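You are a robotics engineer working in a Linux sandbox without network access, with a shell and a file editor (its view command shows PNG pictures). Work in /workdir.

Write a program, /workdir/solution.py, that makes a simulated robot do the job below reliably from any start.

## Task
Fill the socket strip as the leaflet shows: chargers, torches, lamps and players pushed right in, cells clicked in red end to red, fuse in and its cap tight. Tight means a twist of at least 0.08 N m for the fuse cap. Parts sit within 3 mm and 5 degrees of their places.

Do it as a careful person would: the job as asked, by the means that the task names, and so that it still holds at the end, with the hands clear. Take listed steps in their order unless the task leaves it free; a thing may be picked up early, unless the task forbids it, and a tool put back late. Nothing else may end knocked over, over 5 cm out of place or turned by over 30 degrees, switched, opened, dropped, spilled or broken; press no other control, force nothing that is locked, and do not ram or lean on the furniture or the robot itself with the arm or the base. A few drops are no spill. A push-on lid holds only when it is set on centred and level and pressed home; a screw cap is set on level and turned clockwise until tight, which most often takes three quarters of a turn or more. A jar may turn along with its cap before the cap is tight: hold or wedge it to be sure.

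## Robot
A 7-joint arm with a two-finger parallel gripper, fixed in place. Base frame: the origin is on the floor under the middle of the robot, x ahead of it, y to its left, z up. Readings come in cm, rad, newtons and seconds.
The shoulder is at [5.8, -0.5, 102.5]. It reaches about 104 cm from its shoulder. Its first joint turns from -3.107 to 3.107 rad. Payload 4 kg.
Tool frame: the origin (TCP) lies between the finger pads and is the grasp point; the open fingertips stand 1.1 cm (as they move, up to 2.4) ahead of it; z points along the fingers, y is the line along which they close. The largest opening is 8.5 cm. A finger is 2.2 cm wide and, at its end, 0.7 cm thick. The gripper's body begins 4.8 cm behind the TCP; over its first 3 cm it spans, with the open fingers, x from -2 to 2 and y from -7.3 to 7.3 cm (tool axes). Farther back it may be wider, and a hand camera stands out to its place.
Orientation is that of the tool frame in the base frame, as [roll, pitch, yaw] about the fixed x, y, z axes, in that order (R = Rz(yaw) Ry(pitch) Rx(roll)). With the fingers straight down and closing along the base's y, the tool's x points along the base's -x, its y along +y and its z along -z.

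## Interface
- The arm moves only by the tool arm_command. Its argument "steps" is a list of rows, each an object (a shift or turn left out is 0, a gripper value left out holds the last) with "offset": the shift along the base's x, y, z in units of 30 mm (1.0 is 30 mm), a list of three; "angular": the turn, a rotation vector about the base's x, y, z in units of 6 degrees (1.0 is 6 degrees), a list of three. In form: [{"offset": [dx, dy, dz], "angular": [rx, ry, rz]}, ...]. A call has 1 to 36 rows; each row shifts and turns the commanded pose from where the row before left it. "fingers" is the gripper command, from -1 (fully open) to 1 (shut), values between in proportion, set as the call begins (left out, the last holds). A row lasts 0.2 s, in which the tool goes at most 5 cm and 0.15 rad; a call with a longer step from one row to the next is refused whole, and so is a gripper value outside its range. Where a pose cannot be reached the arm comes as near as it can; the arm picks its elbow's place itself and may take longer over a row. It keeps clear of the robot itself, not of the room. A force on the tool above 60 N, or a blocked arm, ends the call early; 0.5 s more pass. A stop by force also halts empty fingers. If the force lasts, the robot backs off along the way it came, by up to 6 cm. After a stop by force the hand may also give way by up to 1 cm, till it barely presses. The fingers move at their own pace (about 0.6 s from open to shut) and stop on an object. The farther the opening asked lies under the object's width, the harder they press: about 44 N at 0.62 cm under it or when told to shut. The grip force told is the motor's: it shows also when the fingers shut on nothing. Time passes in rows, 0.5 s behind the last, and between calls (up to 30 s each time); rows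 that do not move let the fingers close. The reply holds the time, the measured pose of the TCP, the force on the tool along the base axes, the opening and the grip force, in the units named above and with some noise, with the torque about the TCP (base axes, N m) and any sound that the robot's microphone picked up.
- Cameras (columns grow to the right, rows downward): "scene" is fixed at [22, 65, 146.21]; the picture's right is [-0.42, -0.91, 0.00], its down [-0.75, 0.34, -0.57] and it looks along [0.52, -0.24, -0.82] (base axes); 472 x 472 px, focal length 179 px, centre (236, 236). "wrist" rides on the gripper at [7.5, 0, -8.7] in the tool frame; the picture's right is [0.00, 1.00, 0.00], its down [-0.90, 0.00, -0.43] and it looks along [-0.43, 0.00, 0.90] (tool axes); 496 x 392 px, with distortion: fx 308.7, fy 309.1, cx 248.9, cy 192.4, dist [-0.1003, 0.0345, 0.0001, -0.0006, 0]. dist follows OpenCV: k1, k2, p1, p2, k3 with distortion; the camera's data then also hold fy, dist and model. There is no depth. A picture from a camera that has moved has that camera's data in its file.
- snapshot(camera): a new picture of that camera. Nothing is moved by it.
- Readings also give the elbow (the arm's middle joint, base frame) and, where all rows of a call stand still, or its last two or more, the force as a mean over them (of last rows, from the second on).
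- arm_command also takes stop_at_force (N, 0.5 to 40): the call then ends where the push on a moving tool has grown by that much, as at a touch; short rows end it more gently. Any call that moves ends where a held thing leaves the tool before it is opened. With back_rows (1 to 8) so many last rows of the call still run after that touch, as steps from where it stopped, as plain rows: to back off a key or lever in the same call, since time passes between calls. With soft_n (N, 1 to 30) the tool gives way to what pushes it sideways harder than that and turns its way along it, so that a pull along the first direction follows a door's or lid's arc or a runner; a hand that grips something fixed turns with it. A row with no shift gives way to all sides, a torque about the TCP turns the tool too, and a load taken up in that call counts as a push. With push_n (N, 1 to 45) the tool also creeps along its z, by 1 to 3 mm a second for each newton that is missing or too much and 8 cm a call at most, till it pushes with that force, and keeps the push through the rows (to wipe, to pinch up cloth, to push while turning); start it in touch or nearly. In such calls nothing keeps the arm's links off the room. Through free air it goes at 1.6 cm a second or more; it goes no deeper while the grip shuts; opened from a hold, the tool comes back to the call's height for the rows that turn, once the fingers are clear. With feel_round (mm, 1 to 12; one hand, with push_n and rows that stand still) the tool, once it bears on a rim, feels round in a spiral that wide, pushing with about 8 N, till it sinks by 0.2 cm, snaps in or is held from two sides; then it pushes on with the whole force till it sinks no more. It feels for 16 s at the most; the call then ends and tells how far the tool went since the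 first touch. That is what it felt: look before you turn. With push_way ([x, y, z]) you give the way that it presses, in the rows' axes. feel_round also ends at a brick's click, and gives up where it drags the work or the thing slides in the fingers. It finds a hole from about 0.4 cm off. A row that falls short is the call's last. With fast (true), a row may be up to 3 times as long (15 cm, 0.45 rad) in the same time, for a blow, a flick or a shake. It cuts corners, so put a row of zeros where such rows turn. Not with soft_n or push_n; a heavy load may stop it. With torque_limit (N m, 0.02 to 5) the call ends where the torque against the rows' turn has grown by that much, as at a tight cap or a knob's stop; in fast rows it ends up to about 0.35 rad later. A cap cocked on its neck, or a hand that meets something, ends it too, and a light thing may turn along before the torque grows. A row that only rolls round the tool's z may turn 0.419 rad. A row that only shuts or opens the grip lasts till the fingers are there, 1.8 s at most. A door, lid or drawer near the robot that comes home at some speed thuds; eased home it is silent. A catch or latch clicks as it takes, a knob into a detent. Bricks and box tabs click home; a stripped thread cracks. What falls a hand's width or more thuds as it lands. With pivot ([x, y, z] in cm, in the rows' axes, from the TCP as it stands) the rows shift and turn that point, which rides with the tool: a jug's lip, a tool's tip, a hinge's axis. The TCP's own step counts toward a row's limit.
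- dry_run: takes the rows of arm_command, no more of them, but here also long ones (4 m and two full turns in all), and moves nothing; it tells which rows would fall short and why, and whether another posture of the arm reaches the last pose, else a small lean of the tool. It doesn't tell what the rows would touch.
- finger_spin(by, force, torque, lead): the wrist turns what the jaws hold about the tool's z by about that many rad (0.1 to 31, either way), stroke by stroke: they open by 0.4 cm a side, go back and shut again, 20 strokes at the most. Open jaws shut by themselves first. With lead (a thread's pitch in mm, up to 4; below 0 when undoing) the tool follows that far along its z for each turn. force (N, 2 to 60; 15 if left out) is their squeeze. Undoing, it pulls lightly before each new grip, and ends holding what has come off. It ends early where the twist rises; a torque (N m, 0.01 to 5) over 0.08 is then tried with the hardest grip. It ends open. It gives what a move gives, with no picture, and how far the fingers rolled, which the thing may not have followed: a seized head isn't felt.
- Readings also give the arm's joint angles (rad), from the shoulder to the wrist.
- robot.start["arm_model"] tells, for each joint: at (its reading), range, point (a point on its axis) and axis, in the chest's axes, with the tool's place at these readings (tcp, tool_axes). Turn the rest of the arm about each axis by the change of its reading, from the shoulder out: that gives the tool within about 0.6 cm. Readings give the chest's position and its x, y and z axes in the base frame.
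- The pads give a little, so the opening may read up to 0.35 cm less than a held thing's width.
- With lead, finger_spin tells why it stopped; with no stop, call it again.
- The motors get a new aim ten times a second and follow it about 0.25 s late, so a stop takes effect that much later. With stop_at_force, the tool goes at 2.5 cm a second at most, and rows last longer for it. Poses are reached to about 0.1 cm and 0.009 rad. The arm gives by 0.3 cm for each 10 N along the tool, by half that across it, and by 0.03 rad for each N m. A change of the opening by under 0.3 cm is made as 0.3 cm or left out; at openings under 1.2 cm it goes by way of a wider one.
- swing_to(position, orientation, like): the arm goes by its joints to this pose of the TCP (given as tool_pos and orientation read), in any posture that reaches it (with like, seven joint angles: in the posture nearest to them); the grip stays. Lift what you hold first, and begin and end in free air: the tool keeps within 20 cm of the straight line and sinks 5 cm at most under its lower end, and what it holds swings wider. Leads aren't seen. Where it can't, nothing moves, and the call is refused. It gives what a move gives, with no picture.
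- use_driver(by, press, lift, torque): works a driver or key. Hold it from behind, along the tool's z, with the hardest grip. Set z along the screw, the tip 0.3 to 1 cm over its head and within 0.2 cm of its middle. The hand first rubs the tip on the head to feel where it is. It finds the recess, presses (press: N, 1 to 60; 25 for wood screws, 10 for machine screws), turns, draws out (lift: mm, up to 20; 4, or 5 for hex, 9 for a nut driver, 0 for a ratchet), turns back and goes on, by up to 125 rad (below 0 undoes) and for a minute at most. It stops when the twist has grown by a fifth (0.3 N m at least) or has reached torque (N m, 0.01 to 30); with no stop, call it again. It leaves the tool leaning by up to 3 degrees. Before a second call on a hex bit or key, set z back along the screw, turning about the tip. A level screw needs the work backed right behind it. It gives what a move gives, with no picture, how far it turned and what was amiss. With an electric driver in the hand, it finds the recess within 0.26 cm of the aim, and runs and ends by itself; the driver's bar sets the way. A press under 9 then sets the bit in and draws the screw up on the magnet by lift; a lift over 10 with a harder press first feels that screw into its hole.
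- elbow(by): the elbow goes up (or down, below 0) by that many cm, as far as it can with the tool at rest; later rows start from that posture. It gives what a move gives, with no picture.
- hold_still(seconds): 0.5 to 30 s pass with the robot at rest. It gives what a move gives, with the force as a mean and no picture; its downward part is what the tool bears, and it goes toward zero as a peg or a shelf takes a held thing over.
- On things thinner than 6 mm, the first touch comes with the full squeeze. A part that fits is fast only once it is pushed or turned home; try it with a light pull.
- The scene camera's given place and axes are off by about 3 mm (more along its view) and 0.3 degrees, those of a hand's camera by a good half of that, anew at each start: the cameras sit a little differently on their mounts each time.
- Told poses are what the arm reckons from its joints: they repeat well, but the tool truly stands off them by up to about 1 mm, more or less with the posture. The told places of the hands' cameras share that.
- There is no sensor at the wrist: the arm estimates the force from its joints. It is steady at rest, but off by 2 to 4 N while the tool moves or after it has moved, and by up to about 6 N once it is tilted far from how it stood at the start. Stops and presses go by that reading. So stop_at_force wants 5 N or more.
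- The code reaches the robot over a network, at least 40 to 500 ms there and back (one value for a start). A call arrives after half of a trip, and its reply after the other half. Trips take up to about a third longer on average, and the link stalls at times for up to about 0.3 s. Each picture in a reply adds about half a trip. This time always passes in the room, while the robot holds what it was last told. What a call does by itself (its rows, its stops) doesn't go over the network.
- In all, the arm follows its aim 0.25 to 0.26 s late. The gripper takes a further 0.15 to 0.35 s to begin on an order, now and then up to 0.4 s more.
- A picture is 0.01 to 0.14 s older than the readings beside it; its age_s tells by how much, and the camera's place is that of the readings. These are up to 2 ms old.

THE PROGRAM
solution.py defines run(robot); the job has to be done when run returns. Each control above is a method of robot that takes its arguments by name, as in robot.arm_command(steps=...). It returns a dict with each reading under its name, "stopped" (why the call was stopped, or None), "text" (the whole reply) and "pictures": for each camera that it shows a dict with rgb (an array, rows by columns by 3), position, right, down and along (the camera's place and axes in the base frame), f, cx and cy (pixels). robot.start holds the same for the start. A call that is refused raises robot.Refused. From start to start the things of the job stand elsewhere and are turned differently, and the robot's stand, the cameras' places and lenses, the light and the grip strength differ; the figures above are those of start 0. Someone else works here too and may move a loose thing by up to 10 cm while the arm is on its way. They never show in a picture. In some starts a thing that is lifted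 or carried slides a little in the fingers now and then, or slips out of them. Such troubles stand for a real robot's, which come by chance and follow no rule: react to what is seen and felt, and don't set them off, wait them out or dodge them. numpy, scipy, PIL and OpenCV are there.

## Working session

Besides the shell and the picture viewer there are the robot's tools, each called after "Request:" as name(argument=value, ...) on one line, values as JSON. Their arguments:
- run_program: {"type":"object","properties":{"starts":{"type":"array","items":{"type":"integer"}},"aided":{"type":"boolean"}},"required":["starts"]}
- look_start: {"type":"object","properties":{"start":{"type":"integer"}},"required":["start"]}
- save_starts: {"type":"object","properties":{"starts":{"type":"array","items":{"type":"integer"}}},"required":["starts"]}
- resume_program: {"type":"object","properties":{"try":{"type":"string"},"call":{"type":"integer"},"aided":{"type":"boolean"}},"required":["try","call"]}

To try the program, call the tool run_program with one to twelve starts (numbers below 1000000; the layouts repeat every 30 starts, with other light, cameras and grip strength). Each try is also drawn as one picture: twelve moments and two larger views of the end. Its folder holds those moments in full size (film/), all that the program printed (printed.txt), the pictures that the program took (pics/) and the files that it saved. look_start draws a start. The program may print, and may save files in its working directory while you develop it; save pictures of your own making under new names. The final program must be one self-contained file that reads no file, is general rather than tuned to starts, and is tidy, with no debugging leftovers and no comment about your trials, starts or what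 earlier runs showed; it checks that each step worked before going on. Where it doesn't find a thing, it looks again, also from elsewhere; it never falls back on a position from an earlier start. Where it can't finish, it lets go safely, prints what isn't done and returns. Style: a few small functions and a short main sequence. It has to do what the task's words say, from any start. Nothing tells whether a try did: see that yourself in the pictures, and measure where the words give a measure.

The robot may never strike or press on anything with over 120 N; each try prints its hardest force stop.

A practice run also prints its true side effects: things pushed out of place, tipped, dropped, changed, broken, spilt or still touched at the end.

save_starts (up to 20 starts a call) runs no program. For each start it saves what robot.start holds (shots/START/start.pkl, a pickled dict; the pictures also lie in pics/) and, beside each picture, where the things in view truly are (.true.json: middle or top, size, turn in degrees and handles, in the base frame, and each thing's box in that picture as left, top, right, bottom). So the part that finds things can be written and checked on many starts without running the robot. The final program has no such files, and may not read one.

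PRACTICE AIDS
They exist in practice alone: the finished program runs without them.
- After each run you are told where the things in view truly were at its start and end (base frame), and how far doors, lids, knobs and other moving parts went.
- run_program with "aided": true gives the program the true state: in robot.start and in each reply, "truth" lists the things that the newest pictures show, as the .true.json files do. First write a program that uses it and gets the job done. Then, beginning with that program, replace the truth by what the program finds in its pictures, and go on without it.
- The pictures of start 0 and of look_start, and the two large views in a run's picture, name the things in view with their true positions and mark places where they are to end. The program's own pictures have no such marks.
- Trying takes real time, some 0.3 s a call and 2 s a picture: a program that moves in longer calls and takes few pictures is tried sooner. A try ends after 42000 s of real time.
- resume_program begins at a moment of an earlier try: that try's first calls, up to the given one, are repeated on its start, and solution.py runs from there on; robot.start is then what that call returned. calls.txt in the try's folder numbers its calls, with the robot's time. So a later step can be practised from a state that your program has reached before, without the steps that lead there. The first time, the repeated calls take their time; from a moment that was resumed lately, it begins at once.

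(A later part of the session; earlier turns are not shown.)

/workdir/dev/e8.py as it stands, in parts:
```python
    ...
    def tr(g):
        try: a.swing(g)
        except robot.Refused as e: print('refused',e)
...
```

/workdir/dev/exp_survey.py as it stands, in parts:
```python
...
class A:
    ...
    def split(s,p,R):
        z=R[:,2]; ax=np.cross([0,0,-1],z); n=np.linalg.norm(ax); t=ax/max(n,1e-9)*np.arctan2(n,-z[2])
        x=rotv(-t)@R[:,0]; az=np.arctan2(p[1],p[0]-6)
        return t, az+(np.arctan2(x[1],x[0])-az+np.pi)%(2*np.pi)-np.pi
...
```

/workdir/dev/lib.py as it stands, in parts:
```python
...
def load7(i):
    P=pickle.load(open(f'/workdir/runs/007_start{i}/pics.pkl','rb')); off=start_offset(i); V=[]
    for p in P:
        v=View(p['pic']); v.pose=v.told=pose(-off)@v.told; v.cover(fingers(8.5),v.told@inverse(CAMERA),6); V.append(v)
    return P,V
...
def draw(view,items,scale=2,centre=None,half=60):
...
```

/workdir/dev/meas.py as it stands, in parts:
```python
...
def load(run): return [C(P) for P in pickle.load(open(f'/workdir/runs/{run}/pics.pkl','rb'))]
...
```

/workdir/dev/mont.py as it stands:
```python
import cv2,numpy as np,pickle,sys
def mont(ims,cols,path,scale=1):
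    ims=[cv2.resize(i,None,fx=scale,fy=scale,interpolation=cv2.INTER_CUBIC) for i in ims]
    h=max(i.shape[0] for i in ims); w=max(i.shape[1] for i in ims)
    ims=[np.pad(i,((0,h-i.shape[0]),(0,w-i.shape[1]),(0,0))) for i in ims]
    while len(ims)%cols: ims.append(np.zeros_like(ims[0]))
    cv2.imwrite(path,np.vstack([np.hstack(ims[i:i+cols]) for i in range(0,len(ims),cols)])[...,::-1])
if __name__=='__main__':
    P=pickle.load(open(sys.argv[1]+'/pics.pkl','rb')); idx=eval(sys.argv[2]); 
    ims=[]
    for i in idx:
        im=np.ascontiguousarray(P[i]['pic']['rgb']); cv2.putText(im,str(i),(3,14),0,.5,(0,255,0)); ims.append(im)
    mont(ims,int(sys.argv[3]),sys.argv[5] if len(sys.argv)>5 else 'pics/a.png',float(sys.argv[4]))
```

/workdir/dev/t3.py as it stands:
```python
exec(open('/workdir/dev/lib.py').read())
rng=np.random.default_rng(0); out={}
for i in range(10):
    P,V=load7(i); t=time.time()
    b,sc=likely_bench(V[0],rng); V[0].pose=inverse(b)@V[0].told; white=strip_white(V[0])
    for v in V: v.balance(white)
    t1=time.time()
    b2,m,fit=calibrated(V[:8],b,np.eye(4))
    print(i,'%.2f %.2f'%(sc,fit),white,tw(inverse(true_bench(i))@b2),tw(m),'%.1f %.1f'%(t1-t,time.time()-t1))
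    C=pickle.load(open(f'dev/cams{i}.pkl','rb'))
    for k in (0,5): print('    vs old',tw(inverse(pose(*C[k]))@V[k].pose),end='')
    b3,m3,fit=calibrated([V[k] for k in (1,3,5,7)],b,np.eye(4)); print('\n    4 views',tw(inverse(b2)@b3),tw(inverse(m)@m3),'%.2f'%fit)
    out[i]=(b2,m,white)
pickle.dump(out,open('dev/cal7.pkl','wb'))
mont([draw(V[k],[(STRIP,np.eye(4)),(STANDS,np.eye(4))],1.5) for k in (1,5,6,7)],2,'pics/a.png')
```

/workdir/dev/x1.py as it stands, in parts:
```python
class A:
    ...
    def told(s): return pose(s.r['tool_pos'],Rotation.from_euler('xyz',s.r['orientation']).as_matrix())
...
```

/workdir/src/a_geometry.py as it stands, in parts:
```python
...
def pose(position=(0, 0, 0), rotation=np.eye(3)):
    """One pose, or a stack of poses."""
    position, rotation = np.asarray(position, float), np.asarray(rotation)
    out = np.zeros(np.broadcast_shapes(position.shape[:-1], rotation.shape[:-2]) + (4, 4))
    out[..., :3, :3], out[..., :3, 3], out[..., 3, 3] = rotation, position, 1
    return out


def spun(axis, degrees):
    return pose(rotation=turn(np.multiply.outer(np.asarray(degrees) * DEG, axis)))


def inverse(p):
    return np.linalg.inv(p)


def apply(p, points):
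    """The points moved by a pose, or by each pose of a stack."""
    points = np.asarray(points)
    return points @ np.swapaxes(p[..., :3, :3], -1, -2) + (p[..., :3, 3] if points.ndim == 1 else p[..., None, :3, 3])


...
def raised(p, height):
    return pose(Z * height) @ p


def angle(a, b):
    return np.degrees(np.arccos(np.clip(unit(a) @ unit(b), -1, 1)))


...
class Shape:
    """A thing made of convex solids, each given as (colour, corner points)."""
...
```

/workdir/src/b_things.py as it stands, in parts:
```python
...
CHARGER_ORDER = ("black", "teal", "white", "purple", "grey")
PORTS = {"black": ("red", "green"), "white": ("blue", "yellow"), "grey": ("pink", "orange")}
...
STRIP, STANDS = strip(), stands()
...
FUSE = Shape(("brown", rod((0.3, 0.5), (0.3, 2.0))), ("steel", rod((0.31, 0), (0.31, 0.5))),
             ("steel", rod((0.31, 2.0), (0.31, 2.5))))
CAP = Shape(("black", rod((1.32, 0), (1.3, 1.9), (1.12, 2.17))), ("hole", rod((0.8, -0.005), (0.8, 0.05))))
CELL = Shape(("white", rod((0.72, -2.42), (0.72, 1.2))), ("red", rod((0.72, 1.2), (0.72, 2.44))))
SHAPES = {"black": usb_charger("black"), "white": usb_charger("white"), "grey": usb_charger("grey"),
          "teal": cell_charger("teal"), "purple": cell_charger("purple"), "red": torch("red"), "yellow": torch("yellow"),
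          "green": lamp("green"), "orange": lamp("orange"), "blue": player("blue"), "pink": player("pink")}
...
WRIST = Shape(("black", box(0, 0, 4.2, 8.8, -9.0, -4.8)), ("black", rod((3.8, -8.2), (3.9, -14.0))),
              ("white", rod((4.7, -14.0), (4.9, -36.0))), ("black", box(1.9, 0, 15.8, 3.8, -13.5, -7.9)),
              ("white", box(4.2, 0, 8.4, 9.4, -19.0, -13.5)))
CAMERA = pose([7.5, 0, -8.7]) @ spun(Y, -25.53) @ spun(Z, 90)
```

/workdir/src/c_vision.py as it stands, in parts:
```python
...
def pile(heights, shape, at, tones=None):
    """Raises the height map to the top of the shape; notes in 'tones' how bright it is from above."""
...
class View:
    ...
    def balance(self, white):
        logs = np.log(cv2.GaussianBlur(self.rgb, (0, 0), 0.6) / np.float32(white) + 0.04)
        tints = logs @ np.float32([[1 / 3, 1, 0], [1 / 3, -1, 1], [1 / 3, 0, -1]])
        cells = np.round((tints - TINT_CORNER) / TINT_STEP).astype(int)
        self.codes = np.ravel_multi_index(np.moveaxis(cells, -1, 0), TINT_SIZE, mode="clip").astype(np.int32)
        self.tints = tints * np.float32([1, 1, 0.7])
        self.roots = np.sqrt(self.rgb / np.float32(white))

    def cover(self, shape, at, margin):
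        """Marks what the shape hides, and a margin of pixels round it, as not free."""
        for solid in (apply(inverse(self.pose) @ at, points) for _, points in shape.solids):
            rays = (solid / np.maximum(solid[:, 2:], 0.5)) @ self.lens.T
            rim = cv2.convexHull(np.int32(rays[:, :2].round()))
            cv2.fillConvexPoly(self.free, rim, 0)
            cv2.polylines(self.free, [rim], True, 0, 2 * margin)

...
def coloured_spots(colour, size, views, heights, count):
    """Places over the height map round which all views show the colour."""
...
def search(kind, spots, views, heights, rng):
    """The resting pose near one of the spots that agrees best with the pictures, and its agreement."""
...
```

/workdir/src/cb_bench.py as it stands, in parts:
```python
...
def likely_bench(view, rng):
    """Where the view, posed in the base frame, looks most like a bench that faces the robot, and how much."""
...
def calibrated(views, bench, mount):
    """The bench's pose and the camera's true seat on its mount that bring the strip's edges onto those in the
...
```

View /workdir/pics/a.png

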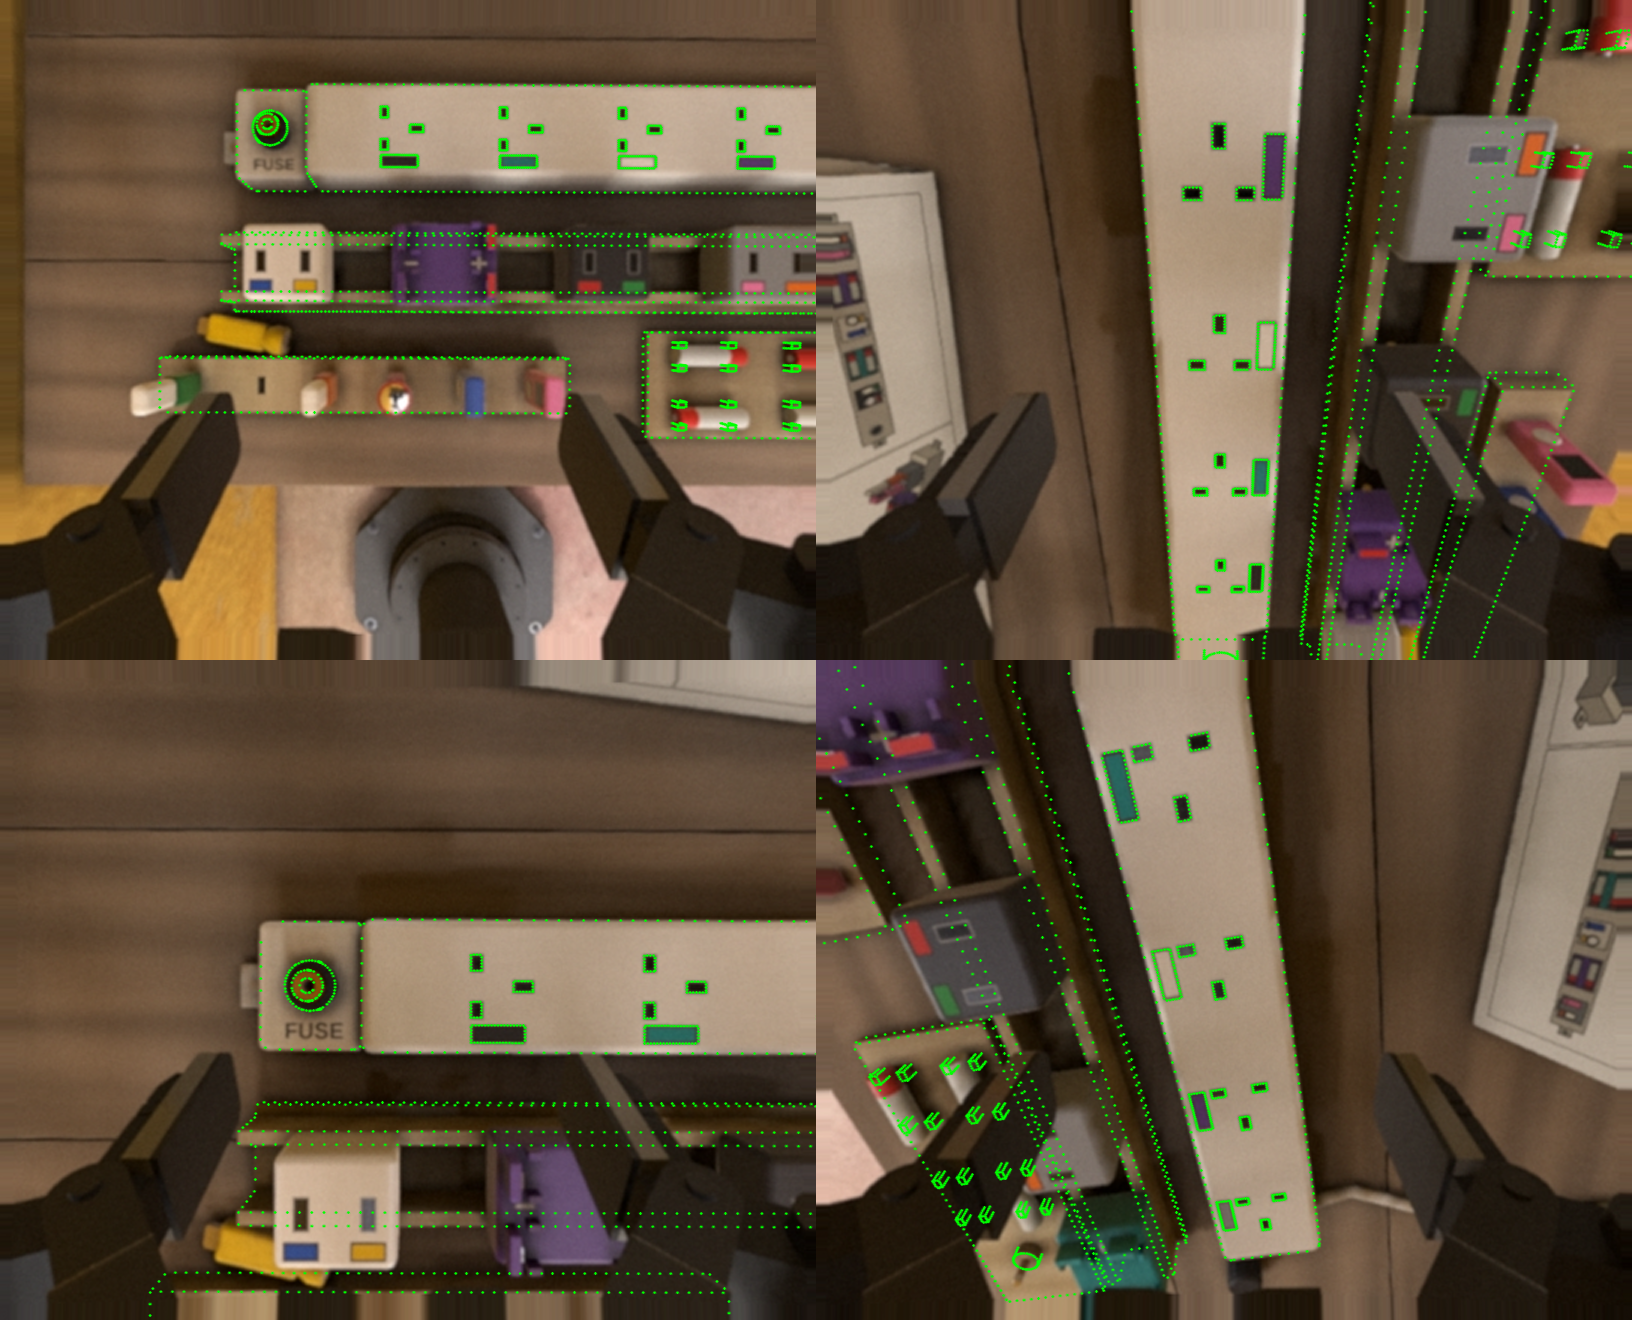

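```bash
cd /workdir
cat > src/bb_kinds.py <<'E'


class Kind:
    """A sort of part: its shape and main colour, the poses that look alike, and the ways that it can lie."""

    def __init__(self, shape, colour, twins, rests):
        self.shape, self.colour, self.twins = shape, colour, twins
        body = next(points for own, points in shape.solids if own == colour)
        self.anchor, self.size = (body.min(0) + body.max(0)) / 2, np.median(np.ptp(body, axis=0))
        self.rests = np.array([raised(rest, -apply(rest, shape.corners)[:, 2].min()) for rest in rests])


SAME, FLIPPED, ROUND = spun(Z, [0]), spun(Z, [0, 180]), spun(Z, np.arange(0, 360, 15))
UPRIGHT, OVERTURNED, ON_X, ON_Y = np.eye(4), spun(X, 180), spun(Y, 90), spun(X, 90)
KINDS = {colour: Kind(SHAPES[colour], colour, SAME, [UPRIGHT] * 3 + [OVERTURNED, ON_X, ON_Y, inverse(ON_X), inverse(ON_Y)])
         for colour in CHARGER_ORDER}
KINDS |= {colour: Kind(SHAPES[colour], colour, FLIPPED, [UPRIGHT, ON_X, ON_X, ON_Y]) for pair in PORTS.values() for colour in pair}
KINDS |= {"cell": Kind(CELL, "red", ROUND, [ON_X]), "cap": Kind(CAP, "black", ROUND, [UPRIGHT, ON_X]),
          "fuse": Kind(FUSE, "steel", ROUND, [UPRIGHT, ON_X])}
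E
cat >> dev/lib.py <<'E'
def truth_of(P):
    T={}
    for p in P[:5]:
        B=pose(p['o']+[0,0,73],p['B'])
        for t in p['truth']:
            n=t['name']; k='cell' if 'rechargeable' in n else 'cap' if 'cap' in n else n.split()[0]
            c=apply(inverse(B),t['centre']); L=T.setdefault(k,[])
            L[:]=[x for x in L if k=='cell' and np.linalg.norm(x[0]-c)>1]+[(c,t['tilt'],(t['yaw']-np.degrees(np.arctan2(B[1,0],B[0,0]))+180)%360-180)]
    return T
def cal7(i):
    P,V=load7(i); b,m,white=pickle.load(open('/workdir/dev/cal7.pkl','rb'))[i]
    for v in V:
        v.cover(Shape(WRIST.solids[0]),v.told@inverse(CAMERA),6); v.balance(white); v.pose=inverse(b)@v.told@m
    return P,V
E
cat > dev/t4.py <<'E'
exec(open('/workdir/dev/lib.py').read())
rng=np.random.default_rng(0); ims=[]
for i in map(int,sys.argv[1:]):
    P,V=cal7(i); T=truth_of(P); V=V[:5]
    H=np.zeros(MAP_SIZE,np.float32); pile(H,STANDS,np.eye(4)); pile(H,STRIP,np.eye(4)); items=[]
    for n in ['teal','purple','white','grey','black','green','orange','blue','pink','yellow','red']+['cell']*4+['cap','fuse']:
        k=KINDS[n]; t=time.time()
        spots=coloured_spots(k.colour,k.size,V,H,6); t1=time.time()
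        sc,at=search(k,spots,V,H,rng)
        if at is None: print(i,n,'none'); continue
        c=apply(at,k.shape.middle); tr=min(T.get(n,[(c*0,0,0)]),key=lambda x:np.linalg.norm(x[0]-c))
        rank=[j for j,s in enumerate(spots) if np.linalg.norm(s[:2]-tr[0][:2])<3.5]
        print(i,n.ljust(7),'%.2f'%sc,c,'err',c-tr[0],'tilt %.0f/%d'%(angle(at[:3,2],Z),tr[1]),'yaw %.0f/%.0f'%(np.degrees(np.arctan2(at[1,0],at[0,0])),tr[2]),rank[:1],'%.1f %.1f'%(t1-t,time.time()-t1),'BAD' if np.linalg.norm(c-tr[0])>.5 else '')
        pile(H,k.shape,at); items.append((k.shape,at))
    ims+=[draw(V[j],items,1.5) for j in (1,3)]
mont(ims,2,'pics/a.png')
E
python dev/t4.py 3 4
```

```text
3 teal    0.67 [20.81  0.05  3.72] err [ 0.01 -0.   -0.18] tilt 1/0 yaw 0/0 [0] 0.1 1.6 
3 purple  0.65 [-10.44  -0.     3.7 ] err [ 0.02 -0.06 -0.2 ] tilt 1/0 yaw 0/0 [0] 0.1 1.9 
3 white   0.62 [-27.59   5.48   2.61] err [-0.09 -0.02  0.01] tilt 88/90 yaw -119/-120 [0] 0.1 0.6 
3 grey    0.73 [10.57 -0.09  3.57] err [ 0.09 -0.14 -0.13] tilt 2/0 yaw -0/0 [0] 0.1 0.7 
3 black   0.66 [0.13 0.12 3.77] err [0.05 0.13 0.07] tilt 2/0 yaw -0/0 [0] 0.1 0.6 
3 green   0.52 [-28.89  -8.71   4.52] err [-0.26 -0.21 -0.18] tilt 3/0 yaw 7/0 [0] 0.0 0.8 
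3 orange  0.51 [-18.65  -8.53   4.69] err [ 0.01 -0.1  -0.01] tilt 1/0 yaw -0/0 [0] 0.1 0.8 
3 blue    0.55 [-8.21 -8.63  3.99] err [ 0.41 -0.2   0.09] tilt 8/0 yaw -179/0 [0] 0.1 0.6 
3 pink    0.53 [-3.59 -8.5   3.91] err [0.01 0.   0.01] tilt 2/0 yaw 179/0 [0] 0.1 0.8 
3 yellow  0.52 [-16.33 -14.3    1.41] err [-0.07  0.07  0.61] tilt 96/85 yaw 83/175 [0] 0.1 0.6 BAD
3 red     0.42 [-13.74  -8.61   4.03] err [-0.1  -0.11 -0.07] tilt 5/0 yaw 129/0 [4] 0.1 0.9 
3 cell    0.71 [ 9.37 -6.23  1.82] err [ 0.03 -0.06 -0.08] tilt 93/8 yaw -130/0 [1] 0.0 0.8 
3 cell    0.71 [17.94 -6.43  1.76] err [ 0.12 -0.12 -0.14] tilt 92/8 yaw -82/-180 [2] 0.0 0.7 
3 cell    0.70 [ 17.89 -10.61   1.81] err [-0.    0.01 -0.09] tilt 92/8 yaw -112/0 [1] 0.0 0.7 
3 cell    0.70 [18.01 -6.39  2.08] err [ 0.18 -0.08  0.18] tilt 103/8 yaw 35/-180 [3] 0.0 0.7 
3 cap     0.68 [ 29.09 -11.91   1.14] err [ 0.24 -0.37 -0.76] tilt 14/0 yaw -44/-121 [0] 0.1 0.5 BAD
3 fuse    0.53 [11.54 -2.36  6.4 ] err [-12.86   6.14   4.3 ] tilt 11/0 yaw -73/0 [] 0.0 0.8 BAD
4 teal    0.66 [20.75  0.02  3.82] err [-0.05  0.02 -0.08] tilt 0/0 yaw 0/0 [0] 0.1 1.1 
4 purple  0.68 [-13.76   1.77   3.84] err [-0.06 -0.03 -0.06] tilt 1/0 yaw 115/115 [0] 0.1 0.9 
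4 white   0.61 [-31.32   3.28   2.32] err [-0.02  0.08 -0.08] tilt 90/90 yaw -102/-104 [2] 0.1 0.4 
4 grey    0.73 [10.47 -0.1   3.64] err [-0.03 -0.1  -0.06] tilt 3/0 yaw 0/0 [0] 0.1 0.5 
4 black   0.64 [-5.69  1.9   3.66] err [-0.09  0.2  -0.04] tilt 3/0 yaw 92/94 [0] 0.1 0.5 
4 green   0.53 [-28.62  -8.49   4.58] err [-0.02  0.01 -0.12] tilt 1/0 yaw 4/0 [0] 0.1 0.8 
4 orange  0.54 [-18.64  -8.48   4.68] err [-0.04  0.02 -0.02] tilt 0/0 yaw 0/0 [0] 0.1 0.7 
4 blue    0.57 [-8.6  -8.5   3.96] err [-0.    0.    0.06] tilt 1/0 yaw 1/0 [0] 0.1 0.6 
4 pink    0.54 [-3.65 -8.49  3.94] err [-0.05  0.01  0.04] tilt 1/0 yaw -180/0 [0] 0.1 0.7 
4 yellow  0.56 [-24.16  -4.91   0.71] err [-0.06 -0.01 -0.09] tilt 84/85 yaw 138/6 [0] 0.1 0.9 
4 red     0.73 [-15.22 -15.05   0.72] err [-0.02  0.05  0.12] tilt 89/90 yaw -109/-64 [0] 0.1 0.6 
4 cell    0.73 [17.89 -6.39  1.86] err [-0.01  0.01 -0.04] tilt 91/8 yaw -47/-180 [5] 0.0 0.7 
4 cell    0.73 [ 9.3  -6.2   1.81] err [-0.1   0.   -0.09] tilt 90/8 yaw 90/0 [4] 0.0 0.7 
4 cell    0.74 [ 9.3  -6.2   1.83] err [-0.1  -0.   -0.07] tilt 90/8 yaw -103/0 [4] 0.0 0.7 
4 cell    0.71 [ 17.79 -10.58   1.88] err [-0.11  0.02 -0.02] tilt 92/8 yaw -140/0 [2] 0.0 0.7 
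4 cap     0.62 [31.74 -3.5   1.32] err [-0.06  0.   -0.18] tilt 18/23 yaw -163/-96 [0] 0.1 0.5 
4 fuse    0.51 [11.35 -2.4   7.76] err [-13.05   6.1    5.66] tilt 12/0 yaw 101/0 [] 0.0 0.7 BAD
```

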